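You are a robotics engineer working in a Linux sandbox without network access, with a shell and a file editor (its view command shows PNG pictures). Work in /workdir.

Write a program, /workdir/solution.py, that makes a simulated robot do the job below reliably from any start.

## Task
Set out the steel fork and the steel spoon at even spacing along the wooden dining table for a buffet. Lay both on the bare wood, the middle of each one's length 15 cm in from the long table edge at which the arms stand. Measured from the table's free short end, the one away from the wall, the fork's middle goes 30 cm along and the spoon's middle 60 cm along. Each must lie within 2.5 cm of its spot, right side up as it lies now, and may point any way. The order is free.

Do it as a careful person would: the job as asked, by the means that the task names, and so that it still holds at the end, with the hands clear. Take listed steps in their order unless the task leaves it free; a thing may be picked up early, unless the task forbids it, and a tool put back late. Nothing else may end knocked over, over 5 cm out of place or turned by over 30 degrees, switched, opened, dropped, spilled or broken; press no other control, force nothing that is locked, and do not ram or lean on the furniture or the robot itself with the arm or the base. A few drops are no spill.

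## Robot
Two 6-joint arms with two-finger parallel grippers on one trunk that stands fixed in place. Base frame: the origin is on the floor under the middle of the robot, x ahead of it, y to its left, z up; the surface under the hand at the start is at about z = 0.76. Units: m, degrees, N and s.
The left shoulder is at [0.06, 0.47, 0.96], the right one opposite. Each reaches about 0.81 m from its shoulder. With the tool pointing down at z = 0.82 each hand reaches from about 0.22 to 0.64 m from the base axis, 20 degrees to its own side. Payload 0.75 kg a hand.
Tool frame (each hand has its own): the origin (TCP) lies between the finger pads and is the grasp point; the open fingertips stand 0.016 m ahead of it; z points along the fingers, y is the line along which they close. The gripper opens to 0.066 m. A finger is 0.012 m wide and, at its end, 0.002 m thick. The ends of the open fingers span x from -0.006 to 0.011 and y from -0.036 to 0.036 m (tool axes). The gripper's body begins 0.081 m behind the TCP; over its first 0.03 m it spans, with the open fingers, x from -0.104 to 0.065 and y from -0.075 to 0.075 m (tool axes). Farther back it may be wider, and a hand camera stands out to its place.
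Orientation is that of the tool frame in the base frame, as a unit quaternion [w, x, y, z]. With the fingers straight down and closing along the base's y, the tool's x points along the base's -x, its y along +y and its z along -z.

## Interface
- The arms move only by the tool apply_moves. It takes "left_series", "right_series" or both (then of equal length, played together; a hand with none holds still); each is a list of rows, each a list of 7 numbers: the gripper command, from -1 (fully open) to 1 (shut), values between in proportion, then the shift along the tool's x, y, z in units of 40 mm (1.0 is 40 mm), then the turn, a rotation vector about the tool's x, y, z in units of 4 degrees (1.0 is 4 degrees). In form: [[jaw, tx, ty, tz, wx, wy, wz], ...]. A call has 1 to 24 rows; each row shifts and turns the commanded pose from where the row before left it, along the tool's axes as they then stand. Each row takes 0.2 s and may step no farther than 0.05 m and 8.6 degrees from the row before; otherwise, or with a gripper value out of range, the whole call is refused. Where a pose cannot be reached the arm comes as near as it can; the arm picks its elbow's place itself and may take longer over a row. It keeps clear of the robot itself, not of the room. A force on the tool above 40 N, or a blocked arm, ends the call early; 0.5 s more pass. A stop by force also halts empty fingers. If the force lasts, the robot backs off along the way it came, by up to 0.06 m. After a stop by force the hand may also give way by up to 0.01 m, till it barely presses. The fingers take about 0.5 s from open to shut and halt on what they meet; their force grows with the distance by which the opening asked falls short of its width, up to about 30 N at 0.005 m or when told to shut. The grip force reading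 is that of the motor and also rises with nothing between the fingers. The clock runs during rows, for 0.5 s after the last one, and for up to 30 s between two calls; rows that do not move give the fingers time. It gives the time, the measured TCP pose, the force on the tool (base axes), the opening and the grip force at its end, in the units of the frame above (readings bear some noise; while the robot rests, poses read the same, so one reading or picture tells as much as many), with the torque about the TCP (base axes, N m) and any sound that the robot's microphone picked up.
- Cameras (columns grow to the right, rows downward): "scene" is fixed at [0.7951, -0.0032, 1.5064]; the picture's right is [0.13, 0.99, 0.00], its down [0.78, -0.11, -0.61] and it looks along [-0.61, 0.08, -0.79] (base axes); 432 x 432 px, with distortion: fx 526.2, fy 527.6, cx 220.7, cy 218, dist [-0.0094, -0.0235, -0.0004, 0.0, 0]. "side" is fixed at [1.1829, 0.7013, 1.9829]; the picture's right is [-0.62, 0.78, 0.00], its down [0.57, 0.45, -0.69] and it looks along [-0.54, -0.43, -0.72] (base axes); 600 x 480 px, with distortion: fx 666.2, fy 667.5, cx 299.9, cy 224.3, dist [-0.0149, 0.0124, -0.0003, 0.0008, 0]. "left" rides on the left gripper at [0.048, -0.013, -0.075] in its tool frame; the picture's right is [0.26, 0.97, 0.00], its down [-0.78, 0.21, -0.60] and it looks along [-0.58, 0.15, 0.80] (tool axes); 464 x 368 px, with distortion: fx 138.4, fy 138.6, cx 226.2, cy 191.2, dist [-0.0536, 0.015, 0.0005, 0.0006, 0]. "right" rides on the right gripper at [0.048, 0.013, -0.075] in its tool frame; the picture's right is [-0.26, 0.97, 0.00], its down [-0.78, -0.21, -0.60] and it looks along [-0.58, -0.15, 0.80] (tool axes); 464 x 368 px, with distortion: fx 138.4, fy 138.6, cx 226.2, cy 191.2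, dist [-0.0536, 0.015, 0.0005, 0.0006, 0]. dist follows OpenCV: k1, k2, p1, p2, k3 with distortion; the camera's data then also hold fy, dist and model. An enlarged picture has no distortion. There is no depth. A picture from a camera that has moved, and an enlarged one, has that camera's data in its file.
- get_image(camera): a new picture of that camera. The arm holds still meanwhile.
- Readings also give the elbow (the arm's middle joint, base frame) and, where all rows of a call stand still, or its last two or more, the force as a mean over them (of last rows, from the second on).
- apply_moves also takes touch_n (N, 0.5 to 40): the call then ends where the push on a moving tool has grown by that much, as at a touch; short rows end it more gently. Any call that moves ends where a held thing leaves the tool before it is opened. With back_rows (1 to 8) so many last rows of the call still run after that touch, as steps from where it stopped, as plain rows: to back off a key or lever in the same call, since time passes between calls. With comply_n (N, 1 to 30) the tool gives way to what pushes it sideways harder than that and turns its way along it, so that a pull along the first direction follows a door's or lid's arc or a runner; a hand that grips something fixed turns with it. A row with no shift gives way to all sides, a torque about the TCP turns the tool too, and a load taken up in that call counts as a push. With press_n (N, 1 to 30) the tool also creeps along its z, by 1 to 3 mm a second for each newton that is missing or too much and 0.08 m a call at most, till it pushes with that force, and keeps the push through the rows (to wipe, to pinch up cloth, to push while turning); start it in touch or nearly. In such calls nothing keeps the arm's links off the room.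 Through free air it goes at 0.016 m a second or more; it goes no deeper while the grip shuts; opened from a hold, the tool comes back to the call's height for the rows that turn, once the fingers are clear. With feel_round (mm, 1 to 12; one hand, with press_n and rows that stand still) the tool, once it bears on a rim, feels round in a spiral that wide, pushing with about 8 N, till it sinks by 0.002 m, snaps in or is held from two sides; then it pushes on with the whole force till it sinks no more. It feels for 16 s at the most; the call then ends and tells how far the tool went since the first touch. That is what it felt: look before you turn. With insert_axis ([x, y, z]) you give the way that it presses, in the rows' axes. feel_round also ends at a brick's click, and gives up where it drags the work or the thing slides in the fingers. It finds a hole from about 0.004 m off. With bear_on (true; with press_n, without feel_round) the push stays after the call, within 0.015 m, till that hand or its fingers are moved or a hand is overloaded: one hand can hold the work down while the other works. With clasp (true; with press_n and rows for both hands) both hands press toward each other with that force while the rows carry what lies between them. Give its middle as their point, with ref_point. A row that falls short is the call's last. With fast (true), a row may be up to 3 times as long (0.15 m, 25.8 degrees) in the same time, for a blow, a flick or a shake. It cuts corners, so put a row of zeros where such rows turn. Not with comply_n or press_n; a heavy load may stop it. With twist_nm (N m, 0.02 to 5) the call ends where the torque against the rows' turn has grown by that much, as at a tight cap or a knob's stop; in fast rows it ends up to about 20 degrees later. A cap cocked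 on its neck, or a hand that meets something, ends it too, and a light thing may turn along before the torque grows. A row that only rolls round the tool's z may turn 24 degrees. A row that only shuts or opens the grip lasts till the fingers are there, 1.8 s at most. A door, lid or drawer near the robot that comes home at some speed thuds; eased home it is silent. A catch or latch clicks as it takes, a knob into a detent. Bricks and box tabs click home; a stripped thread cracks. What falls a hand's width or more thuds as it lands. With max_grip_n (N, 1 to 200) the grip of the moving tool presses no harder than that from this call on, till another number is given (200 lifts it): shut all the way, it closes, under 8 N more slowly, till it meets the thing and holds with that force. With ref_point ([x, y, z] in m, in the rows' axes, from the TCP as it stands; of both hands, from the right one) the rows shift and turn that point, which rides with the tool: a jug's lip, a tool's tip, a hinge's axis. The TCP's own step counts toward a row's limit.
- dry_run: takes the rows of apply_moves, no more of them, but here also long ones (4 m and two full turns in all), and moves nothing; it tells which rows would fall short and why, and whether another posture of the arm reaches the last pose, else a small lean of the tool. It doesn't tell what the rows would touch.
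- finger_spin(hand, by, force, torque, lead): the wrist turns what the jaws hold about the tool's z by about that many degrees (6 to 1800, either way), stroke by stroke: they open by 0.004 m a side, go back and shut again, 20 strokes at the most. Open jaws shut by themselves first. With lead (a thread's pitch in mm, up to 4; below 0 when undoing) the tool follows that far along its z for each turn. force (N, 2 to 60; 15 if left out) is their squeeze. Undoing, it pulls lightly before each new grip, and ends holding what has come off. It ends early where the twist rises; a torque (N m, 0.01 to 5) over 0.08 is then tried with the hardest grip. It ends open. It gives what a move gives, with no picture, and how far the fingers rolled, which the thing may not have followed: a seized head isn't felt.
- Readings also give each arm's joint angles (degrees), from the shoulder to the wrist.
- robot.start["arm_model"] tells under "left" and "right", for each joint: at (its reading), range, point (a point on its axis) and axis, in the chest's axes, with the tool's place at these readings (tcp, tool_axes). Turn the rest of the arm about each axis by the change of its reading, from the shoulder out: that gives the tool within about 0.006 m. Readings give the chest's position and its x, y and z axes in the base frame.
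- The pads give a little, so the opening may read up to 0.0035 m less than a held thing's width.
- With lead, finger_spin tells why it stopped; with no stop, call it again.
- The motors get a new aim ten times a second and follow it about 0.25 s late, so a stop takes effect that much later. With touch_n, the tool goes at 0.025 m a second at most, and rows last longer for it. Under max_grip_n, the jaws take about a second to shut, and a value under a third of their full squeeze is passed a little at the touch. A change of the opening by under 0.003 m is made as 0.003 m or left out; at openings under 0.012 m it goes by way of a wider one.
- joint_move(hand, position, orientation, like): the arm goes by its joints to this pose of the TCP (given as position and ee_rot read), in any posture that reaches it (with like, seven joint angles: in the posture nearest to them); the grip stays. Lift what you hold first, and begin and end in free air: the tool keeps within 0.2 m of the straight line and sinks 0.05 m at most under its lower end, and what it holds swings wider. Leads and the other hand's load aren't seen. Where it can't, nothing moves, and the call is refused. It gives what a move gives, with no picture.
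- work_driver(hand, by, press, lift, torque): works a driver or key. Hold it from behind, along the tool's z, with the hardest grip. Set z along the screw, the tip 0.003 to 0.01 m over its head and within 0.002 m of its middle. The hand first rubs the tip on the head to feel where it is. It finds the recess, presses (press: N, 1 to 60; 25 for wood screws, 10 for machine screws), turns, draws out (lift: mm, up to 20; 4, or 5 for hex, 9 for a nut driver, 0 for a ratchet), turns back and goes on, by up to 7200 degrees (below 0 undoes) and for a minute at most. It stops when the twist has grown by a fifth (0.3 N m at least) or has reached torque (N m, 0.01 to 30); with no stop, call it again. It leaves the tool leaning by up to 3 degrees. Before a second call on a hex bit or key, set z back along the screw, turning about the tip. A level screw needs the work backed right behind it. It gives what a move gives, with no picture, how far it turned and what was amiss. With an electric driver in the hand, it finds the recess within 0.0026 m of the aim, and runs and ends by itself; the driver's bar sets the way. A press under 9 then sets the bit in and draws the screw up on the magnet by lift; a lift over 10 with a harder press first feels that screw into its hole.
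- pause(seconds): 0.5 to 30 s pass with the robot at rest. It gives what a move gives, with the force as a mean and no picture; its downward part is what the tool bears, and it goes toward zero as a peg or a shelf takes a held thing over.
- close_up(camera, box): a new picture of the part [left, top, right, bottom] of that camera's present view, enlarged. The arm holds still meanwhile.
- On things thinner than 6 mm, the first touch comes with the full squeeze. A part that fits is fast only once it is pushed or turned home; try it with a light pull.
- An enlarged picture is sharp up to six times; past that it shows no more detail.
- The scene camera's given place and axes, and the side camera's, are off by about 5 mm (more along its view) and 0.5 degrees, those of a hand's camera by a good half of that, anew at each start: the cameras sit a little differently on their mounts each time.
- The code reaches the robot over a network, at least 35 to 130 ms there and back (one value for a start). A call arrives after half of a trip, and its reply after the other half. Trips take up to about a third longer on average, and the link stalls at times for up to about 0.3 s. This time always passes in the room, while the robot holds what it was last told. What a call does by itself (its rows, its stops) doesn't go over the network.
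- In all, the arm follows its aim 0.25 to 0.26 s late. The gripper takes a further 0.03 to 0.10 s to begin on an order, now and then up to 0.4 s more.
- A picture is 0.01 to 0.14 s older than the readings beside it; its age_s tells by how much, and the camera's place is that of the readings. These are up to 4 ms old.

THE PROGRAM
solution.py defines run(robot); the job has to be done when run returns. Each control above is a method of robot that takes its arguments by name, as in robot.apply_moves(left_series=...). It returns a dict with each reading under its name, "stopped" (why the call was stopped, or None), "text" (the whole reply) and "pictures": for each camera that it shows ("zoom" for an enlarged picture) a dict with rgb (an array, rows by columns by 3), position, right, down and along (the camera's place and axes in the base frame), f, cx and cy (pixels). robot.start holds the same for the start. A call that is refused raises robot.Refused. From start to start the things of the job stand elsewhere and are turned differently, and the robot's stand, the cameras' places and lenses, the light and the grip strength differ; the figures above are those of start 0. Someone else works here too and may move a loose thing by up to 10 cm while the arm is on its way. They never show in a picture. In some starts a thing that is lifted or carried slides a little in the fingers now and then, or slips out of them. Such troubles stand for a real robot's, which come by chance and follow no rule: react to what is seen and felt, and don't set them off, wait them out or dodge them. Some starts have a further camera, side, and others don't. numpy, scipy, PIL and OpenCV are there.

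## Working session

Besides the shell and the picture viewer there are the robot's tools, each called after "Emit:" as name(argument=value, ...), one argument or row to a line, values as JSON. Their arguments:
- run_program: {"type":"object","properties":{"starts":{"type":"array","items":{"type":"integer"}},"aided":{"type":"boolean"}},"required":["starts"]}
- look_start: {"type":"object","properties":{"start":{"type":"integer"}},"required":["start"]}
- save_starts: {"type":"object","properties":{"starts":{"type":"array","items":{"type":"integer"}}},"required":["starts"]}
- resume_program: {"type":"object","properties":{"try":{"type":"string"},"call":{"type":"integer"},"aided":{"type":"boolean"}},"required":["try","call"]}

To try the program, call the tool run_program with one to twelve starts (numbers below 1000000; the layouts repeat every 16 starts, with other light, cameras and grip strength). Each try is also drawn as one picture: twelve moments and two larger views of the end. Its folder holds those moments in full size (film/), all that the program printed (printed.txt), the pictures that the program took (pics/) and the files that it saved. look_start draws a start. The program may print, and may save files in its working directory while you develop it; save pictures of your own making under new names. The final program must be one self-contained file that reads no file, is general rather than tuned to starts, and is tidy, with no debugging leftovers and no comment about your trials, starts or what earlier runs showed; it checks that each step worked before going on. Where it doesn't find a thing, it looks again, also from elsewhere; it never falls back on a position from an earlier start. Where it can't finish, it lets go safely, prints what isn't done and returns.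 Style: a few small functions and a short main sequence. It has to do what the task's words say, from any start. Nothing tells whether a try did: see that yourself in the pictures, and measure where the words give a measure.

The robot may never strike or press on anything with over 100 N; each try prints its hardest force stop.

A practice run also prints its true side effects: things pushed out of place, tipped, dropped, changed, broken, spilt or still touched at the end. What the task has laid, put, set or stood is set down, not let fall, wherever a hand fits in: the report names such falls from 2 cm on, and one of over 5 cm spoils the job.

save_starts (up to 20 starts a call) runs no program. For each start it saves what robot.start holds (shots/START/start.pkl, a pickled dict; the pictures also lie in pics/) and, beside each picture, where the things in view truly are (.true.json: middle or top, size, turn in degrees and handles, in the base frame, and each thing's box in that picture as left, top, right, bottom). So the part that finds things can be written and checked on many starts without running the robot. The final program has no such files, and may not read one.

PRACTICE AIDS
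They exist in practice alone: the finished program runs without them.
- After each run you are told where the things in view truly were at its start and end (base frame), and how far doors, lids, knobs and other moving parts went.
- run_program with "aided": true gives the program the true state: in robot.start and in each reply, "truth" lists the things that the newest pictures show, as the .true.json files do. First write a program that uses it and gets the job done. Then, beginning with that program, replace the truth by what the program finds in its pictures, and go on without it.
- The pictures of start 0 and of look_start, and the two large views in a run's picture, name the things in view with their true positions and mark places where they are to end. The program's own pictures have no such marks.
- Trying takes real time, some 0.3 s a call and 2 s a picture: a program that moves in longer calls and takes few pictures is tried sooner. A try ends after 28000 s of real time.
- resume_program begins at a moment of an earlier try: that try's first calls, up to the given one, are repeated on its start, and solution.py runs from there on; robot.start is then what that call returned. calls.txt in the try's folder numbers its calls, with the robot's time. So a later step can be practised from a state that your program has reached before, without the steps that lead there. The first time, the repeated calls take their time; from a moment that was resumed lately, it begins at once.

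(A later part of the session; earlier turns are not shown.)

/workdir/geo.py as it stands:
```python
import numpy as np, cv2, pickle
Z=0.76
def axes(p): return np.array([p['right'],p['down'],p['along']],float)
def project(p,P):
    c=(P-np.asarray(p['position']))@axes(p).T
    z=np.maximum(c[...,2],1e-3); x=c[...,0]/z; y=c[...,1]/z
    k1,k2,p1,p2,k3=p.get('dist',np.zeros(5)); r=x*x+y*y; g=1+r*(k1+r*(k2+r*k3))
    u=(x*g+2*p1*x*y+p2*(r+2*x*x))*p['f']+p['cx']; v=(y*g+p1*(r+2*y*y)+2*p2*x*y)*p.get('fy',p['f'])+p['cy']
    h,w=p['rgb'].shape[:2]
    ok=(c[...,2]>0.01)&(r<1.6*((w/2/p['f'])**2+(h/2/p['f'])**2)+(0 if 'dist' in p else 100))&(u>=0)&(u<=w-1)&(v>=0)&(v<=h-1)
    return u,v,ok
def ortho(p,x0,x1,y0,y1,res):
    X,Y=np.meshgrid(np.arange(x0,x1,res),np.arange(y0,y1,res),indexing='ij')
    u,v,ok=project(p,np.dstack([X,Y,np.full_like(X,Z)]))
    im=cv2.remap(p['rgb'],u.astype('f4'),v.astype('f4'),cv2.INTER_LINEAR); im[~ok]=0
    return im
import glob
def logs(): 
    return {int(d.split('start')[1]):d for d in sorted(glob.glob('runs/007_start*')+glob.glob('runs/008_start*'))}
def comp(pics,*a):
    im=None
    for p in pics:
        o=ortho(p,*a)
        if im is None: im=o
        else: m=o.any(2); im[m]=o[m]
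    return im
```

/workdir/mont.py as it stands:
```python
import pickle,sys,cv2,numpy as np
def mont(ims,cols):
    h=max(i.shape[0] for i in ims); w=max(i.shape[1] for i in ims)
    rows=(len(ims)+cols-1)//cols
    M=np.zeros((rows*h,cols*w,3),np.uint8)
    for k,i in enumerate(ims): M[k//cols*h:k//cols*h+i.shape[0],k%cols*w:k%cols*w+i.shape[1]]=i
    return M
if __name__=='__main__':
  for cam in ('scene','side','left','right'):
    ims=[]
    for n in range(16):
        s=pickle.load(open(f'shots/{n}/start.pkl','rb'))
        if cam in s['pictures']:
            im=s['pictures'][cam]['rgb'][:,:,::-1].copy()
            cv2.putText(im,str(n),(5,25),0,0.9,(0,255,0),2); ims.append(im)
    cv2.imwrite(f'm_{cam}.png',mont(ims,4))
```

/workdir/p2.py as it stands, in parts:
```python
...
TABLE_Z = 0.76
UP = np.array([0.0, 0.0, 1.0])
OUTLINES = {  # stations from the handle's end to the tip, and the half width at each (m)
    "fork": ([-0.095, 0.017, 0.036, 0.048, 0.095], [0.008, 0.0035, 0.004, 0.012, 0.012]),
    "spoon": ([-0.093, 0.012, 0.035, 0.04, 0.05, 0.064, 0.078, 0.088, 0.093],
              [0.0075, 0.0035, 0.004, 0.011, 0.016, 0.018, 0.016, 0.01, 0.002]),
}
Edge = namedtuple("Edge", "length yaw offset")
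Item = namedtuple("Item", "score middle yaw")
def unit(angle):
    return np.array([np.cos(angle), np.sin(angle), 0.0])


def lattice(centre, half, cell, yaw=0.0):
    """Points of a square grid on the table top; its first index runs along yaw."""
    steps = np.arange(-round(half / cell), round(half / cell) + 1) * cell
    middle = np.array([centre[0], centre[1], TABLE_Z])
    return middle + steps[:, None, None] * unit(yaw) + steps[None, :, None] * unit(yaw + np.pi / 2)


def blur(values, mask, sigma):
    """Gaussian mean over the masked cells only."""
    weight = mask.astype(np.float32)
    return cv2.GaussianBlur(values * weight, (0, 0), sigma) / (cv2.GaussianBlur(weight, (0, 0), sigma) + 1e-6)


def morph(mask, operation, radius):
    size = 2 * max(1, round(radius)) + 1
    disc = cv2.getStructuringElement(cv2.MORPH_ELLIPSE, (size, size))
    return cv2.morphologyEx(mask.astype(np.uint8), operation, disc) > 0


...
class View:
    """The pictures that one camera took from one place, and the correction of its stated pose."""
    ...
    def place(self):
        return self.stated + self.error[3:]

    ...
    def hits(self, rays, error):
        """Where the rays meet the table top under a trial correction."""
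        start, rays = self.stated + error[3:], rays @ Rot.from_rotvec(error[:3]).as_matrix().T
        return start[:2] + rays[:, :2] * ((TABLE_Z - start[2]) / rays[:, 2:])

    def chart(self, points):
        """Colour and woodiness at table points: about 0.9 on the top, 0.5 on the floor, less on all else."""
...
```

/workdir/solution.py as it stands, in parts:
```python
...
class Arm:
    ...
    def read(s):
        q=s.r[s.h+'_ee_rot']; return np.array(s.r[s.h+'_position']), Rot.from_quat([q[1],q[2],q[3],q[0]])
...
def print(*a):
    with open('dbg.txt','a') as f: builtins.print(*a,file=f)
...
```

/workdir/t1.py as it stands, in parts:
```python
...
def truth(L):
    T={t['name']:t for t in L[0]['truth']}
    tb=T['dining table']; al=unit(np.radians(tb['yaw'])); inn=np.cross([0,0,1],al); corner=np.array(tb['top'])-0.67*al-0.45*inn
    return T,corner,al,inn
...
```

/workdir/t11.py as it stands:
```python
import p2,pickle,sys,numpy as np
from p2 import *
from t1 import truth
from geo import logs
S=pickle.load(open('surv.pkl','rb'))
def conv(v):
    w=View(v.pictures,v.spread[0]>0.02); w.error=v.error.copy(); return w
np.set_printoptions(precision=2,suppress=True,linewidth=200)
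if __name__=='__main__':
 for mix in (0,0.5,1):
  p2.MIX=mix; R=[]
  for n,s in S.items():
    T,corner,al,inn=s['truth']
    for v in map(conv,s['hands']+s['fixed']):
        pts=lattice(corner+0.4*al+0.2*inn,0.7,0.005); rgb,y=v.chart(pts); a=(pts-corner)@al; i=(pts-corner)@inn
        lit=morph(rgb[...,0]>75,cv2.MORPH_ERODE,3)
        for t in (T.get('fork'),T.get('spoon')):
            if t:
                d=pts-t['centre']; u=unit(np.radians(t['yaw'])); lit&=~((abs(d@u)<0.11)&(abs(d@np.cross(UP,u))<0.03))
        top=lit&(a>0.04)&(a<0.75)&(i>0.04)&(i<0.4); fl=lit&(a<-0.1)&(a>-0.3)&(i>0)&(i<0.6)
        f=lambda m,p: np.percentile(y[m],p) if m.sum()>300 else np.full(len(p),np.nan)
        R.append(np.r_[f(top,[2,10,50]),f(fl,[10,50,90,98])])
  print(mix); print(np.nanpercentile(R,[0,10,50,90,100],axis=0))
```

```bash
cd /workdir && cat >> p2.py <<'EOF'


def grain(view, points, cell, scale):
    """Texture of the wood at the given scale (m), free of shading, and where it is valid."""
    rgb, woodiness = view.chart(points)
    wood = morph(cv2.GaussianBlur(woodiness, (0, 0), 0.003 / cell) > 0.62, cv2.MORPH_ERODE, 0.004 / cell)
    light = np.log(rgb[..., 1] + rgb[..., 2] + 12)
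    detail = blur(light, wood, scale / cell) - blur(light, wood, 4 * scale / cell)
    return wood * detail / np.sqrt(blur(detail ** 2, wood, 8 * scale / cell) + 1e-5), wood


def aim_roughly(view, references, centre, half):
    """Search all small turns of the camera for the one at which its grain fits the references."""
    cell, scale = 0.004, max(0.003, 0.012 * (view.place[2] - TABLE_Z))
    points = lattice(centre, half, cell)
    charts, masks = zip(*(grain(other, points, cell, scale) for other in references))
    known = np.pad(sum(charts) / np.sqrt(np.maximum(1, sum(masks))), 1)
    values, valid = grain(view, points, cell, scale)
    stride = 1 + valid.sum() // 2500
    rays, values = view.rays(points[valid][::stride]), values[valid][::stride]

    def fit(turn):
        cells = np.rint((view.hits(rays, np.r_[turn, view.error[3:]]) - points[0, 0, :2]) / cell) + 1
        cells = np.clip(cells, 0, len(known) - 1).astype(int)
        return known[cells[:, 0], cells[:, 1]] @ values

    view.error[:3] = max(np.radians(list(itertools.product(np.arange(-9, 9.1, 1.2), repeat=3))), key=fit)


def match_patches(first, second, reach):
    """Cells at which patches of one grain chart are found again in another."""
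    (a, a_valid), (b, b_valid) = first, second
    size, pairs = 14, []
    cover = cv2.blur((a_valid & b_valid).astype(np.float32), (2 * size + 1, 2 * size + 1))
    far = size + reach
    for i, j in itertools.product(range(far, len(a) - far, size), repeat=2):
        if cover[i, j] < 0.8:
            continue
        score = cv2.matchTemplate(b[i - far:i + far + 1, j - far:j + far + 1],
                                  a[i - size:i + size + 1, j - size:j + size + 1], cv2.TM_CCOEFF_NORMED)
        p, q = np.unravel_index(score.argmax(), score.shape)
        if score[p, q] > 0.5 and 0 < p < 2 * reach and 0 < q < 2 * reach:
            fine = [(s[0] - s[2]) / (2 * (s[0] - 2 * s[1] + s[2]) - 1e-9)
                    for s in (score[p - 1:p + 2, q], score[p, q - 1:q + 2])]
            pairs.append([(i, j, 0), (i + p - reach + fine[0], j + q - reach + fine[1], 0)])
    return np.array(pairs).reshape(-1, 2, 3)


def align(views, references, centre, half, cell=0.002):
    """Correct the views' poses so that all agree on the wood's grain; count the agreeing patches."""
    points = lattice(centre, half, cell)
    charts = {view: grain(view, points, cell, cell) for view in references}
    for reach in (12, 5):
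        charts.update({view: grain(view, points, cell, cell) for view in views})
        links = []
        for a, b in [*itertools.combinations(views, 2), *itertools.product(views, references)]:
            found = points[0, 0] + match_patches(charts[a], charts[b], reach) * cell
            links.append((a, a.rays(found[:, 0]), b, b.rays(found[:, 1])))

        def gaps(errors):
            trial = dict(zip(views, errors.reshape(-1, 6)))
            return np.concatenate([(a.hits(ra, trial[a]) - b.hits(rb, trial.get(b, b.error)))
                                   / (1 + trial[a][5] / (a.stated[2] - TABLE_Z)) for a, ra, b, rb in links]) / cell

        errors, spread = np.ravel([v.error for v in views]), np.ravel([v.spread for v in views])
        for width in (8, 4, 2, 1, 1):
            weight = 1 / np.hypot(1, np.linalg.norm(gaps(errors), axis=1, keepdims=True) / width)
            errors = least_squares(lambda e: np.r_[(gaps(e) * weight).ravel(), e / spread], errors, x_scale=spread).x
        for view, error in zip(views, errors.reshape(-1, 6)):
            view.error = error
    return int(np.sum(np.linalg.norm(gaps(errors), axis=1) < 1))


def ground(views, points):
    """+1 where the views mostly see the table top, -1 where they see the floor past it, else 0."""
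    votes = 0
    for view in views:
        rgb, woodiness = view.chart(points)
        votes = votes + np.where(woodiness > 0.7, 1, -1) * ((woodiness > 0.35) & (rgb[..., 0] > 55))
    return np.sign(votes)


def best_edge(points, sides, yaws, cell, band):
    """The line with top on one side and floor on the other over the greatest length; yaw points into the table."""
    best, bins, count = Edge(0, 0, 0), np.arange(-1.5, 1.5, cell), round(band / cell)
    for yaw in yaws:
        total = np.cumsum(np.histogram(points @ unit(yaw), bins, weights=sides)[0])
        strips = (total[count:] - total[:-count]) * cell / count
        top, floor = np.maximum(0, strips[count:]), np.maximum(0, -strips[:-count])
        length = np.sqrt(top * floor)
        best = max(best, Edge(length.max(), yaw, bins[length.argmax() + count + 1]))
    return best


def find_table(views, cell, yaws, band):
    """The long edge before the robot and the short end beyond which the floor is seen."""
    points = lattice((0.5, 0), 1.1, cell, 0.3)
    sides = ground(views, points)
    points, sides = points[sides != 0], sides[sides != 0]
    near = best_edge(points, sides, yaws, cell, band)
    inward = points @ unit(near.yaw) - near.offset
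    beside = (inward > 0) & (inward < 0.5)
    end = best_edge(points[beside], sides[beside], near.yaw + np.pi / 2 * np.array([-1, 1]), cell, 0.1)
    return near, end
EOF
cat > t12.py <<'EOF'
from t11 import *
import json,os,time
np.set_printoptions(precision=0)
def err(near,end,corner,al,inn):
    c=near.offset*unit(near.yaw)+end.offset*unit(end.yaw)
    return np.array([(c+s*unit(end.yaw)+0.15*unit(near.yaw)-corner-s*al-0.15*inn)[:2]*1000 for s in (0.3,0.6)]).ravel()
if __name__=='__main__':
  if sys.argv[1]=='c':
    for n in sorted(map(int,os.listdir('shots'))):
        s=pickle.load(open(f'shots/{n}/start.pkl','rb'))
        T,corner,al,inn=truth([dict(truth=json.load(open(f'shots/{n}/pics/000_scene.true.json'))['things'])])
        out=[]
        for cams in (['scene','left','right'],['scene','side','left','right']):
            t=time.time(); near,end=find_table([View([s['pictures'][c]],False) for c in cams],0.008,np.radians(np.arange(-75,76,1.5)),0.06)
            out+=['%.2f %.2f'%(near.length,end.length),err(near,end,corner,al,inn).round()]
        print(n,*out,'%.1f'%(time.time()-t))
  else:
    for n,s in S.items():
        T,corner,al,inn=s['truth']; out=[]
        for vs in (s['hands'],s['hands']+s['fixed']):
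            t=time.time()
            near,end=find_table([conv(v) for v in vs],0.003,np.arctan2(inn[1],inn[0])+np.radians(np.arange(-10,10,0.2)),0.02)
            out+=['%.2f %.2f'%(near.length,end.length),err(near,end,corner,al,inn).round()]
        print(n,*out,'%.1f'%(time.time()-t))
EOF
python3 t12.py c; python3 t12.py f
```

```text
0 0.62 0.21 [  6. -23.  14. -23.] 0.87 0.40 [2. 6. 2. 6.] 0.1
1 0.66 0.28 [  6. -15.  14. -15.] 0.85 0.31 [ 10. -10.  10. -10.] 0.1
2 0.58 0.28 [12. -0. 12. -0.] 0.74 0.29 [ 4. -0.  4. -0.] 0.1
3 0.50 0.26 [20. 16. 20. 16.] 0.71 0.31 [20. -0. 20. -0.] 0.1
4 0.59 0.31 [28. -0. 28. -0.] 0.69 0.42 [12. -8. 12. -8.] 0.1
5 0.73 0.15 [ 503. -564.   90. -129.] 0.89 0.18 [-12.  12. -18.   6.] 0.1
6 0.56 0.32 [ 12. -16.  12. -16.] 0.63 0.35 [ 12. -16.  12. -16.] 0.1
7 0.53 0.44 [23.  6. 16.  6.] 0.64 0.47 [23.  6. 16.  6.] 0.1
8 0.59 0.25 [ 15. -10.   7.  -9.] 0.61 0.33 [15.  6.  8.  7.] 0.1
9 0.72 0.29 [ 7. 19. -1. 20.] 0.76 0.32 [ 7.  3. -1.  4.] 0.1
10 0.50 0.28 [  7. -17.  -1. -17.] 0.71 0.32 [ 4. -0.  4. -0.] 0.1
11 0.58 0.37 [16. 14.  8. 15.] 0.65 0.41 [ 7.  7. -0.  7.] 0.1
12 0.54 0.17 [  9. -47.  -7. -47.] 0.59 0.23 [ 14. -21.   6. -21.] 0.1
13 0.67 0.24 [ 7.  3. 15.  3.] 0.80 0.31 [ 7.  3. 15.  3.] 0.1
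14 0.69 0.20 [ -2. -27.  13. -27.] 0.84 0.23 [  2. -16.   2. -16.] 0.0
15 0.54 0.19 [ 18. -46.  26. -46.] 0.69 0.23 [12. -8. 12. -8.] 0.1
16 0.78 0.33 [ 5.  9. 13.  9.] 0.84 0.33 [ 2. 14.  2. 14.] 0.1
17 0.61 0.26 [-20. -17.  11. -16.] 0.77 0.41 [  2. -13.  18. -12.] 0.1
18 0.29 0.02 [322. 195. 104. 288.] 0.55 0.32 [ 4. -8.  4. -8.] 0.1
19 0.53 0.33 [ 0. 25.  8. 25.] 0.56 0.36 [ 4. 24.  4. 24.] 0.1
20 0.36 0.33 [17.  2. 25.  2.] 0.57 0.38 [-2.  2. 14.  3.] 0.1
21 0.87 0.37 [ -7.   6. -13.   1.] 0.84 0.38 [-1.  0. -7. -5.] 0.1
22 0.37 0.30 [ 12. -16.  12. -16.] 0.47 0.32 [ 26. -12.  10. -11.] 0.1
23 0.65 0.35 [-4.  8. -4.  8.] 0.77 0.35 [12.  8. 12.  8.] 0.1
24 0.49 0.31 [ 7.  7. -0.  7.] 0.51 0.46 [12. -0. 12. -0.] 0.1
25 0.69 0.21 [34. 13. 10. 13.] 0.73 0.23 [15.  3.  7.  3.] 0.1
26 0.27 0.27 [ 23. -18.  15. -18.] 0.56 0.34 [12. -8. 12. -8.] 0.1
27 0.50 0.31 [ 8. 39.  0. 39.] 0.68 0.39 [ 8. 15. -0. 15.] 0.1
28 0.66 0.23 [ -6. -42.  -6. -42.] 0.69 0.30 [  2. -42.   2. -42.] 0.1
29 0.73 0.25 [ 2. -0.  2. -0.] 0.73 0.24 [ 21. -19.  13. -19.] 0.1
30 0.75 0.30 [ -0. -22.   7. -21.] 0.76 0.43 [-1. -6.  7. -5.] 0.1
31 0.49 0.22 [ 20. -64.  20. -64.] 0.41 0.17 [ 20. -64.  20. -64.] 0.1
37 1.02 0.41 [  4.  -5.  -2. -11.] 1.01 0.40 [  4.  -5.  -2. -11.] 0.1
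53 0.91 0.25 [-12.  12. -18.   6.] 1.00 0.35 [-12.  12. -18.   6.] 0.1
69 0.80 0.39 [ 4.  6. -1.  0.] 0.75 0.37 [10.  0.  4. -5.] 0.1
1000 0.46 0.31 [28. -0. 28. -0.] 0.45 0.32 [17. -6. 25. -6.] 0.1
2001 0.69 0.25 [14.  1. 22.  1.] 0.85 0.33 [ 2. -2.  2. -2.] 0.1
3002 0.40 0.32 [  9. -15.  17. -14.] 0.46 0.31 [ 26. -12.  10. -11.] 0.1
4003 0.35 0.29 [24. 22. 16. 22.] 0.54 0.30 [12.  8. 12.  8.] 0.1
5004 0.70 0.24 [ -6. -22. -21. -22.] 0.72 0.24 [ -2. -28. -10. -28.] 0.1
6005 0.87 0.27 [ -5.  12. -16.   1.] 0.89 0.29 [  6.   0.  -6. -10.] 0.1
7006 0.66 0.23 [ -0. -30.   8. -29.] 0.78 0.24 [ -0. -30.   8. -29.] 0.1
8007 0.51 0.25 [ 23. -10.  15. -10.] 0.66 0.36 [15. -2.  7. -1.] 0.1
9008 0.76 0.23 [ 6.  1. 14.  1.] 0.82 0.24 [10. -2. 10. -2.] 0.1
10009 0.56 0.25 [-6. 22. -6. 22.] 0.76 0.28 [ 2. 14.  2. 14.] 0.1
11010 0.47 0.26 [12. -8. 12. -8.] 0.52 0.42 [12. -8. 12. -8.] 0.1
12011 0.52 0.37 [16. 22.  8. 23.] 0.63 0.43 [12. 16. 12. 16.] 0.1
13012 0.49 0.26 [ 12. -16.  12. -16.] 0.64 0.43 [12.  8. 12.  8.] 0.1
14013 0.60 0.25 [-1.  2.  7.  3.] 0.71 0.36 [ 2. -8.  2. -8.] 0.1
15014 0.58 0.26 [15. -2.  7. -1.] 0.78 0.35 [ 4. -0.  4. -0.] 0.1
16015 0.52 0.33 [ 31. -18.  23. -18.] 0.64 0.32 [ 20. -24.  20. -24.] 0.1
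18 0.71 0.35 [4. 3. 4. 3.] 0.96 0.45 [4. 4. 5. 4.] 0.7
19 0.73 0.27 [ 9. -0. 11. -0.] 1.00 0.36 [ 9.  3. 11.  3.] 0.8
5 0.81 0.34 [4. 1. 5. 2.] 0.93 0.38 [4. 1. 5. 2.] 0.8
32 0.75 0.27 [-4.  1. -4.  1.] 0.99 0.37 [-1.  4. -1.  4.] 0.8
33 0.71 0.28 [ 4. -2.  6. -2.] 0.79 0.42 [4. 1. 6. 1.] 0.7
36 0.88 0.33 [1. 4. 2. 4.] 0.78 0.48 [4. 6. 4. 6.] 0.8
38 0.80 0.32 [1. 0. 1. 0.] 0.75 0.30 [ 1. -5.  2. -5.] 0.6
39 0.75 0.29 [ 3. -1.  5. -1.] 0.72 0.47 [7. 1. 8. 1.] 0.7
40 0.77 0.29 [ 7. -2.  8. -2.] 0.83 0.43 [7. 1. 8. 1.] 0.6
41 0.65 0.26 [ 4. -4.  5. -4.] 0.66 0.32 [ 4. -4.  5. -4.] 0.6
42 0.79 0.37 [ 4. -2.  5. -2.] 0.82 0.46 [4. 1. 5. 1.] 0.7
43 0.82 0.28 [7. 0. 7. 0.] 1.00 0.42 [7. 3. 7. 3.] 0.7
44 0.50 0.31 [ 6.  1. 10.  1.] 0.98 0.39 [5. 1. 5. 1.] 0.7
45 0.78 0.34 [3. 3. 1. 3.] 0.74 0.41 [6. 3. 4. 3.] 0.6
46 0.78 0.31 [2. 1. 3. 1.] 0.82 0.37 [2. 1. 3. 1.] 0.6
```

```bash
cd /workdir && cat > t13.py <<'EOF'
from t12 import *
from mont import mont
ims=[]
for n in (5,18,31):
    s=pickle.load(open(f'shots/{n}/start.pkl','rb'))
    pts=lattice((0.5,0),1.1,0.006)
    vs=[View([s['pictures'][c]],False) for c in ('scene','left','right')]
    for v in vs: ims.append(v.chart(pts)[0][::-1,::-1,::-1].astype('u1'))
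    ims.append(np.dstack([128+127*ground(vs,pts)]*3).astype('u1')[::-1,::-1])
cv2.imwrite('v.png',mont(ims,4))
EOF
python3 t13.py
```

```text
(no output)
```

View /workdir/v.png

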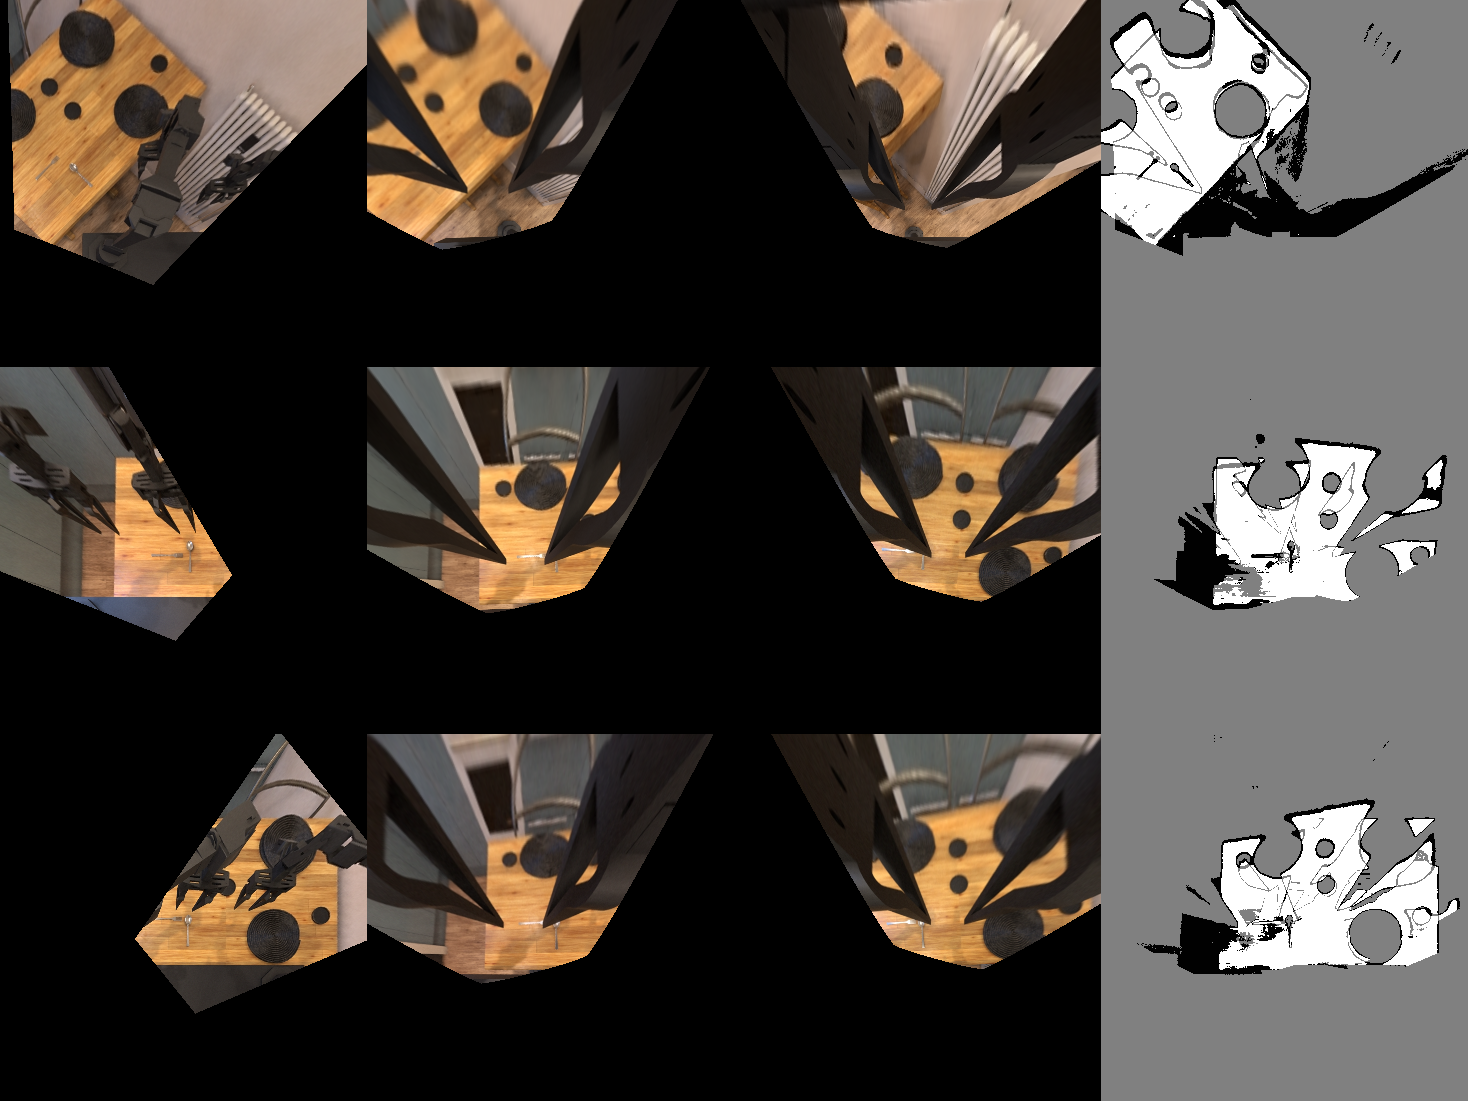

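```bash
cd /workdir && cat > t14.py <<'EOF'
# align every logged hand view with the new code and cache them
from t11 import *
import time
cv2.setNumThreads(1)
out={}
for n,d in logs().items():
    L=pickle.load(open(d+'/log.pkl','rb')); T,corner,al,inn=truth(L); c=corner+0.4*al+0.2*inn
    fixed=[View(l['pics'],False) for l in L if l['tag']=='parked']
    hands=[View(l['pics'],True) for l in L if l['tag']=='survey']
    for h in hands: aim_roughly(h,fixed,c,0.45)
    k=align(hands+fixed,[],c,0.5); near=[]; ks=[]
    for l in L:
        if l['tag'].startswith(('hover','after')):
            name=l['tag'].split()[1]; t={t['name']:t for t in l['truth']}; c=np.array(t[name]['centre'])
            v=View(l['pics'],True); aim_roughly(v,fixed+hands,c,0.25); ks.append(align([v],fixed+hands,c,0.25))
            near.append((l['tag'],name,t,v))
    out[n]=dict(fixed=fixed,hands=hands,near=near,truth=(T,corner,al,inn))
    print(n,k,ks,flush=True)
pickle.dump(out,open('surv2.pkl','wb'))
EOF
time python3 t14.py
```

```text
18 1157 [264, 146, 254, 258, 138, 253]
19 1513 [273, 140, 224, 333, 172, 313]
5 1246 [169, 128, 246, 131, 310, 241, 165, 257, 287, 136, 256]
32 1218 [268, 143, 296, 254, 142, 221, 285, 160, 328, 283, 165, 264]
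33 1018 [228, 133, 259, 218, 118, 251, 226, 115, 221, 246, 141, 283, 249, 134, 257, 221, 131, 226]
36 1056 [248, 138, 225, 290, 163, 255]
38 1223 [273, 149, 258, 287, 173, 249]
39 1310 [211, 107, 227, 243, 132, 270]
40 1069 [271, 148, 248, 305, 155, 242]
41 774 [197, 128, 172, 250, 124, 188]
42 1087 [261, 148, 223, 285, 194, 229]
43 1519 [197, 119, 236, 300, 174, 310]
44 1159 [283, 195, 274, 310, 197, 253]
45 890 [206, 114, 206, 243, 158, 214, 218, 106, 183]
46 931 [241, 125, 238, 244, 129, 191]
real	1m47.848s
user	1m51.705s
sys	0m1.720s
```

```bash
cd /workdir && cat >> p2.py <<'EOF'


def steel(view, points, cell):
    """How much each cell looks like steel (0 to 1) against the wood round it, and where the top is seen."""
    woodiness = view.chart(points)[1]
    wood = morph(woodiness > 0.62, cv2.MORPH_OPEN, 0.003 / cell)
    top = morph(wood, cv2.MORPH_CLOSE, 0.025 / cell)
    around = blur(woodiness, wood, 0.01 / cell)
    return top * np.clip((1 - woodiness / np.maximum(around, 0.6) - 0.08) / 0.45, 0, 1).astype(np.float32), top
EOF
cat > t15.py <<'EOF'
from t11 import *
from mont import mont
S=pickle.load(open('surv2.pkl','rb'))
ims=[]
for name in ('fork','spoon'):
    A=[]
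    for n,s in S.items():
        for tag,nm,t,v in s['near']:
            if nm==name:
                pts=lattice(t[name]['centre'],0.14,0.001,np.radians(t[name]['yaw']))
                c,top=steel(v,pts,0.001); A.append((c[10:-10,100:-100],v.chart(pts)[0][10:-10,100:-100,::-1]))
    ims+=[np.dstack([np.mean([a for a,_ in A],0)*255]*3).astype('u1')]
    for a,b in A[:57:3]: ims+=[np.dstack([a*255]*3).astype('u1'),b.astype('u1')]
    ims+=[ims[-1]*0]
cv2.imwrite('v.png',mont(ims,20))
EOF
python3 t15.py
```

```text
(no output)
```

View /workdir/v.png

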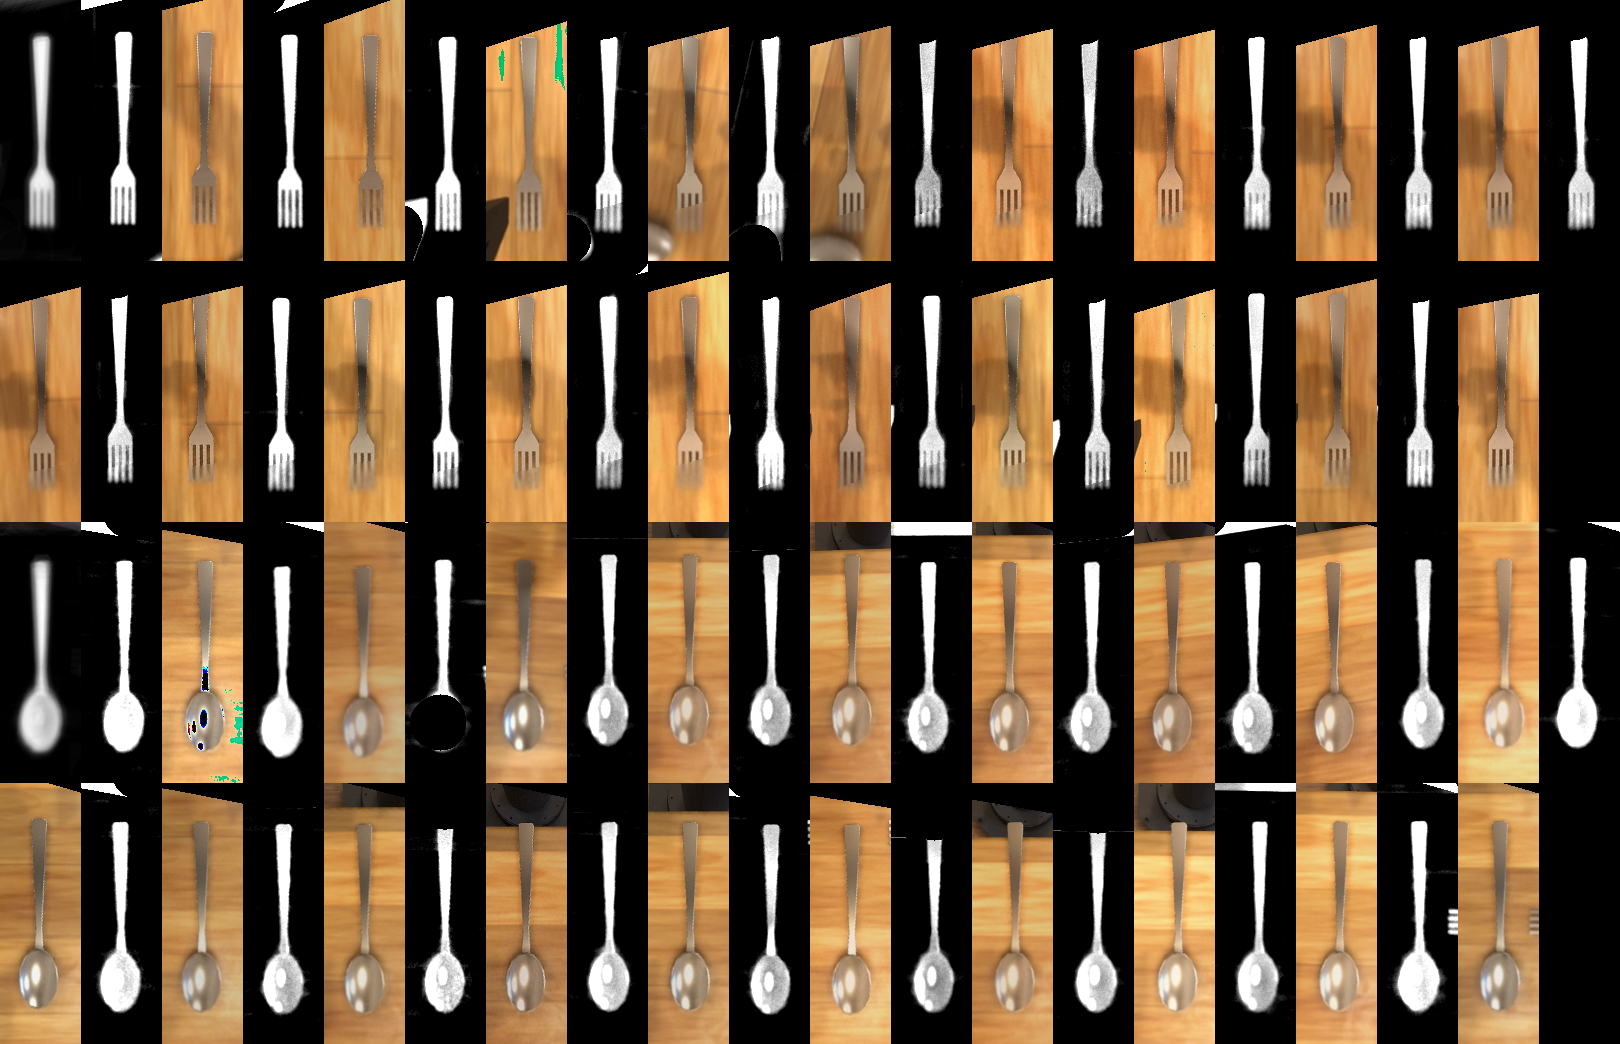

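```bash
cd /workdir && python3 - <<'EOF'
import re
s=open('p2.py').read()
s=s.replace('top = morph(wood, cv2.MORPH_CLOSE, 0.025 / cell)','top = morph(wood, cv2.MORPH_CLOSE, 0.03 / cell)')
s=s.replace('''    "fork": ([-0.095, 0.017, 0.036, 0.048, 0.095], [0.008, 0.0035, 0.004, 0.012, 0.012]),
    "spoon": ([-0.093, 0.012, 0.035, 0.04, 0.05, 0.064, 0.078, 0.088, 0.093],
              [0.0075, 0.0035, 0.004, 0.011, 0.016, 0.018, 0.016, 0.01, 0.002]),''','''    "fork": ([-0.096, 0.017, 0.036, 0.048, 0.096], [0.0085, 0.005, 0.006, 0.012, 0.012]),
    "spoon": ([-0.094, 0.012, 0.035, 0.041, 0.051, 0.065, 0.079, 0.09, 0.096],
              [0.0085, 0.005, 0.007, 0.013, 0.018, 0.021, 0.018, 0.012, 0.003]),''')
s+='''

def silhouette(name, yaw, cell):
    """Grid points round the origin, those inside a utensil's outline, and those in a narrow band round it."""
    points = lattice((0, 0), 0.11, cell, -yaw)
    inside = abs(points[..., 1]) < np.interp(points[..., 0], *OUTLINES[name], left=0, right=0)
    return points, inside, morph(inside, cv2.MORPH_DILATE, 0.008 / cell) & ~inside


def fit_outline(name, chart, origin, cell, start):
    """Slide and turn an outline to its best correlation with the chart near start = (x, y, yaw)."""
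    points, inside, band = silhouette(name, 0, 0.001)
    local, shape = points[inside | band], inside[inside | band] - inside[inside | band].mean()

    def misfit(pose):
        spots = pose[:2] + local[:, :1] * unit(pose[2])[:2] + local[:, 1:2] * unit(pose[2] + np.pi / 2)[:2]
        seen = map_coordinates(chart, ((spots - origin[:2]) / cell).T, order=1)
        return -np.mean(seen * shape) / (shape.std() * np.hypot(seen.std(), 0.05))

    simplex = start + np.vstack([np.zeros(3), np.diag([0.004, 0.004, 0.04])])
    found = minimize(misfit, start, method="Nelder-Mead", options=dict(initial_simplex=simplex, xatol=2e-4, fatol=1e-4))
    return Item(-found.fun, np.array([*found.x[:2], TABLE_Z]), found.x[2])


def find_items(views, centre, half, cell=0.002):
    points = lattice(centre, half + 0.11, cell)
    charts, masks = zip(*(steel(view, points + 0.003 * UP, cell) for view in views))
    chart = (sum(charts) / np.maximum(1, sum(masks))).astype(np.float32)
    best, turn = -1, 0
    for yaw in np.radians(np.arange(0, 360, 6)):
        _, inside, band = silhouette("fork", yaw, cell)
        score = cv2.matchTemplate(chart, np.float32(inside / inside.sum() - band / band.sum()), cv2.TM_CCORR)
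        turn, best = np.where(score > best, yaw, turn), np.maximum(score, best)
    middles, out = lattice(centre, half, cell), []
    for _ in range(4):
        i = np.unravel_index(best.argmax(), best.shape)
        fits = {name: fit_outline(name, chart, points[0, 0], cell, np.r_[middles[i][:2], turn[i]]) for name in OUTLINES}
        out.append(fits)
        away = middles - middles[i]
        best[(abs(away @ unit(turn[i])) < 0.17) & (abs(away @ unit(turn[i] + np.pi / 2)) < 0.02) | (np.linalg.norm(away,axis=2)<0.05)] = -1
    return out
'''
open('p2.py','w').write(s)
EOF
cat > t16.py <<'EOF'
from t11 import *
import json,os
cv2.setNumThreads(1)
S=pickle.load(open('surv2.pkl','rb'))
def judge(out,T,tr=None,fr=None):
    res=[]; used=set()
    for name in ('fork','spoon'):
        if name not in T: continue
        c=np.array(T[name]['centre']); k=min(range(len(out)),key=lambda k:np.linalg.norm((out[k][name].middle-c)[:2]))
        f=out[k][name]; o=out[k]['fork' if name=='spoon' else 'spoon']; d=(f.middle-c)[:2]
        if np.linalg.norm(d)<0.04:
            e=[(f.middle-fr[0])@fr[i]-(c-tr[0])@tr[i] for i in (1,2)] if fr else d
            used.add(k); res.append((name,f.score,f.score-o.score,e[0]*1000,e[1]*1000,(np.degrees(f.yaw)-T[name]['yaw']+180)%360-180))
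        else: res.append((name,0,0,0,0,0))
    false=max([max(f.score for f in out[k].values()) for k in range(len(out)) if k not in used])
    return res,false
rows=[]
if sys.argv[1]=='s':
    for n in sorted(int(x) for x in os.listdir('shots')):
        s=pickle.load(open(f'shots/{n}/start.pkl','rb'))
        T,corner,al,inn=truth([dict(truth=json.load(open(f'shots/{n}/pics/000_scene.true.json'))['things'])])
        res,false=judge(find_items([View([s['pictures']['scene']],False)],corner+0.45*al+0.2*inn,0.35),T)
        rows+=[(n,'scene',false)+r for r in res]
else:
    for n,s in S.items():
        T,corner,al,inn=s['truth']
        near,end=find_table(s['hands'],0.003,np.arctan2(inn[1],inn[0])+np.radians(np.arange(-5,5,0.1)),0.02)
        fr=(near.offset*unit(near.yaw)+end.offset*unit(end.yaw),unit(end.yaw),unit(near.yaw))
        for tag,vs in (('all',s['hands']+s['fixed']),('scene',s['fixed'][:1])):
            res,false=judge(find_items(vs,corner+0.45*al+0.2*inn,0.35),T,(corner,al,inn),fr); rows+=[(n,tag,false)+r for r in res]
        for tag,name,t,v in s['near']:
            res,false=judge(find_items([v],t[name]['centre'],0.15),{name:t[name]},(corner,al,inn),fr)
            rows+=[(n,tag.split()[0],0)+r for r in res]
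for tag in sorted({r[1] for r in rows}):
  for name in ('fork','spoon'):
    R=[r for r in rows if r[3]==name and r[1]==tag]; A=np.array([(r[2],)+r[4:] for r in R])
    print(tag,name,len(R),'false/score/margin/along/in/yaw'); print(*np.percentile(A,[0,50,100],axis=0).T)
    for r in R:
        if r[4]<0.65 or r[5]<0.03 or r[2]>0.6 or abs(r[8])>5: print('  ',r[0],r[1],np.array((r[2],)+r[4:]))
EOF
python3 t16.py s & python3 t16.py h > h.txt; wait; cat h.txt
```

```text
scene fork 51 false/score/margin/along/in/yaw
[0.41 0.52 0.56] [0.   0.88 0.91] [0.   0.1  0.12] [-14.68   0.57  15.69] [-23.21   2.43  16.01] [-0.96 -0.    0.91]
   14 scene [0.47 0.   0.   0.   0.   0.  ]
   28 scene [ 0.54  0.86  0.01 -3.91 -0.69 -0.46]
   31 scene [ 0.54  0.72  0.02  7.23 -5.45 -0.33]
scene spoon 51 false/score/margin/along/in/yaw
[0.41 0.52 0.56] [0.55 0.88 0.91] [0.12 0.18 0.22] [-16.81  -2.44  13.4 ] [-29.01   2.38  12.2 ] [-2.48  0.08  5.29]
   1000 scene [  0.54   0.55   0.22  13.4  -10.62   5.29]
after fork 19 false/score/margin/along/in/yaw
[0. 0. 0.] [0.87 0.89 0.91] [0.1  0.11 0.12] [-5.43 -1.15  0.61] [-4.64 -2.76  1.51] [-0.68  0.15  0.63]
after spoon 19 false/score/margin/along/in/yaw
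[0. 0. 0.] [0.89 0.91 0.92] [0.17 0.18 0.19] [-6.24 -0.61  1.94] [-7.36 -1.85  0.42] [-1.01 -0.37  0.49]
all fork 15 false/score/margin/along/in/yaw
[0.43 0.52 0.6 ] [0.86 0.89 0.91] [0.09 0.1  0.13] [-5.82 -0.82  1.46] [-4.25 -2.51  1.39] [-0.33  0.13  0.48]
   44 all [ 0.6   0.86  0.1  -4.84 -2.85  0.13]
all spoon 15 false/score/margin/along/in/yaw
[0.43 0.52 0.6 ] [0.81 0.9  0.92] [0.17 0.18 0.21] [-6.27 -0.33  1.12] [-8.35 -3.72 -0.04] [-0.78 -0.35  0.02]
   44 all [ 0.6   0.81  0.21 -5.65 -8.35 -0.78]
hover0.045 fork 20 false/score/margin/along/in/yaw
[0. 0. 0.] [0.84 0.87 0.89] [0.06 0.08 0.1 ] [-6.83 -0.67  1.46] [-4.99 -2.86  1.51] [-0.27  0.05  0.73]
hover0.045 spoon 19 false/score/margin/along/in/yaw
[0. 0. 0.] [0.81 0.91 0.93] [0.17 0.19 0.2 ] [-7.06 -0.55  1.04] [-4.47 -1.01  1.35] [-1.04 -0.48  0.13]
hover0.140 fork 20 false/score/margin/along/in/yaw
[0. 0. 0.] [0.86 0.89 0.91] [0.09 0.11 0.16] [-5.1  -0.67  1.6 ] [-4.77 -2.78  1.7 ] [-0.37  0.06  0.62]
hover0.140 spoon 19 false/score/margin/along/in/yaw
[0. 0. 0.] [0.82 0.91 0.94] [0.17 0.18 0.2 ] [-6.27 -0.38  1.39] [-6.33 -1.9   0.97] [-0.91 -0.34 -0.09]
scene fork 15 false/score/margin/along/in/yaw
[0.43 0.53 0.59] [0.85 0.89 0.92] [0.08 0.11 0.12] [-6.74  0.09  1.41] [-4.49 -2.21  0.83] [-0.46  0.06  0.34]
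scene spoon 15 false/score/margin/along/in/yaw
[0.43 0.53 0.59] [0.79 0.89 0.91] [0.15 0.18 0.22] [-6.35 -0.4   1.3 ] [-9.75 -5.17  0.67] [-1.58 -0.14  0.69]
```

```bash
cd /workdir && python3 - <<'EOF'
import re,glob,numpy as np
E={}
for d in sorted(glob.glob('runs/00[78]_*')):
    prev=None
    for l in open(d+'/dbg.txt'):
        m=re.match(r'(left|right) (\w*) t .*? err \[(.*?)\] \[(.*?)\] F \[(.*?)\] w (\S+) (\S+) ?(.*)',l)
        if m:
            tag=m[2]; e=[float(x) for x in m[3].split()]; r=[float(x) for x in m[4].split()]
            E.setdefault(tag,[]).append(e+r+[float(m[6])*1000,float(m[7])]); prev=tag
            if m[8].strip() or (tag in('lift','carry') and (float(m[7])<5 or float(m[6])<0.004)): print(d,tag,m[6],m[7],m[8][:150])
        elif l.startswith("{'name") and prev in('lift','carry'):
            t=eval(l); E.setdefault('z '+prev,[]).append([t['centre'][2]*1000-760,t['tilt']])
np.set_printoptions(precision=1,suppress=True,linewidth=200)
for k in ('hover','low','land','ease','shut','lift','carry','open','z lift','z carry'): print(k,len(E[k]),*np.percentile(E[k],[2,50,98],axis=0).T)
EOF
```

```text
Traceback (most recent call last):
  File "<stdin>", line 5, in <module>
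FileNotFoundError: [Errno 2] No such file or directory: 'runs/007_start18/dbg.txt'
```

```bash
cd /workdir && python3 - <<'EOF'
import re,glob,numpy as np,os
E={}
for d in sorted(glob.glob('runs/00[78]_*')):
    prev=None
    for l in open(d+'/dbg.txt' if os.path.exists(d+'/dbg.txt') else d+'/printed.txt'):
        m=re.match(r'(left|right) (\w*) t .*? err \[(.*?)\] \[(.*?)\] F \[(.*?)\] w (\S+) (\S+) ?(.*)',l)
        if m:
            tag=m[2]; e=[float(x) for x in m[3].split()]; r=[float(x) for x in m[4].split()]
            E.setdefault(tag,[]).append(e+r+[float(m[6])*1000,float(m[7])]); prev=tag
            if m[8].strip() or (tag in('lift','carry') and (float(m[7])<5 or float(m[6])<0.004)): print(d,tag,m[6],m[7],m[8][:150])
        elif l.startswith("{'name") and prev in('lift','carry'):
            t=eval(l); E.setdefault('z '+prev,[]).append([t['centre'][2]*1000-760,t['tilt']])
np.set_printoptions(precision=1,suppress=True,linewidth=200)
for k in ('hover','low','land','ease','shut','lift','carry','open','z lift','z carry'): print(k,len(E[k]),*np.percentile(E[k],[2,50,98],axis=0).T)
EOF
```

```text
runs/007_start19 shut 0.0205 0.0 stopped in row 1 (right hand): the force on the tool passed its limit at 40 N (the readings are from after the stop); the commanded pose is now the me
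runs/007_start5 carry 0.0 24.7 stopped in row 5 (left hand): the held thing left the tool; the commanded pose is now the measured one
runs/008_start32 lift 0.0 17.9 stopped in row 4 (left hand): the held thing left the tool; the commanded pose is now the measured one
runs/008_start32 carry 0.0 18.0 stopped in row 1 (right hand): the held thing left the tool; the commanded pose is now the measured one
runs/008_start33 lift 0.0136 0.0 
runs/008_start33 carry 0.0 25.6 stopped in row 1 (left hand): the held thing left the tool; the commanded pose is now the measured one
runs/008_start33 lift 0.0 22.5 stopped in row 4 (left hand): the held thing left the tool; the commanded pose is now the measured one
runs/008_start33 lift 0.0 25.5 stopped in row 4 (right hand): the held thing left the tool; the commanded pose is now the measured one
runs/008_start33 carry 0.0 25.6 stopped in row 6 (right hand): the held thing left the tool; the commanded pose is now the measured one
runs/008_start45 carry 0.0 26.0 stopped in row 8 (right hand): the held thing left the tool; the commanded pose is now the measured one
hover 78 [-3.   1.   4.5] [-4. -0.  4.] [-6.9  5.  11. ] [-0.9  0.   0.8] [-0.9 -0.2  0.7] [-0.4  0.1  0.6] [65.9 66.  66.1] [0.  0.1 0.2]
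low 38 [0.  3.  4.3] [-2.3  0.5  4.3] [ 2.7  8.  11. ] [-0.7  0.2  0.7] [-0.9 -0.6  0.1] [-0.3  0.1  0.3] [35.8 36.  40. ] [0.  0.1 0.2]
land 70 [0.4 3.  5. ] [-3.  1.  5.] [ 0.1  7.  10.6] [-0.7  0.2  0.8] [-0.9 -0.6  0. ] [-0.3  0.1  0.3] [12.8 35.9 40. ] [ 0.   0.2 33.2]
ease 101 [1. 3. 6.] [-4.  2.  6.] [ 2.  8. 11.] [-1.   0.3  1.1] [-1.3 -0.7 -0.1] [-0.3  0.1  0.5] [12.7 13.3 40.8] [ 0.  25.  33.3]
shut 38 [0.  3.  4.3] [-3.3  0.   6.3] [ 2.2  8.  11. ] [-0.6  0.1  1. ] [-0.9 -0.5  0. ] [-0.3 -0.   0.3] [12.8 13.2 15.3] [15.4 31.9 33.6]
lift 38 [-8.  -4.5  0. ] [-6.3 -2.   6. ] [-26.3 -18.5   0. ] [-2.2 -0.7  1.6] [0.  1.6 2.3] [-0.2  0.   0.3] [ 0.  13.  13.5] [13.2 31.8 33.3]
carry 35 [-3.6 -1.   2.3] [-2.   1.   4.3] [-14.3  -9.    3.3] [-1.2  0.   1.5] [-0.3  0.9  1.3] [-0.1  0.   0.3] [ 0.  13.  13.3] [20.2 31.6 33.5]
open 38 [-0.3  3.   7. ] [-4.   0.   7.3] [-0.   6.   9.5] [-1.   0.   1.1] [-1.4 -0.6  0.1] [-0.2  0.   0.4] [31.8 32.9 33.3] [0.  0.1 0.1]
z lift 38 [ 2.  25.  34.3] [0.  2.  5.8]
z carry 35 [ 2. 22. 35.] [0.  1.  4.3]
```

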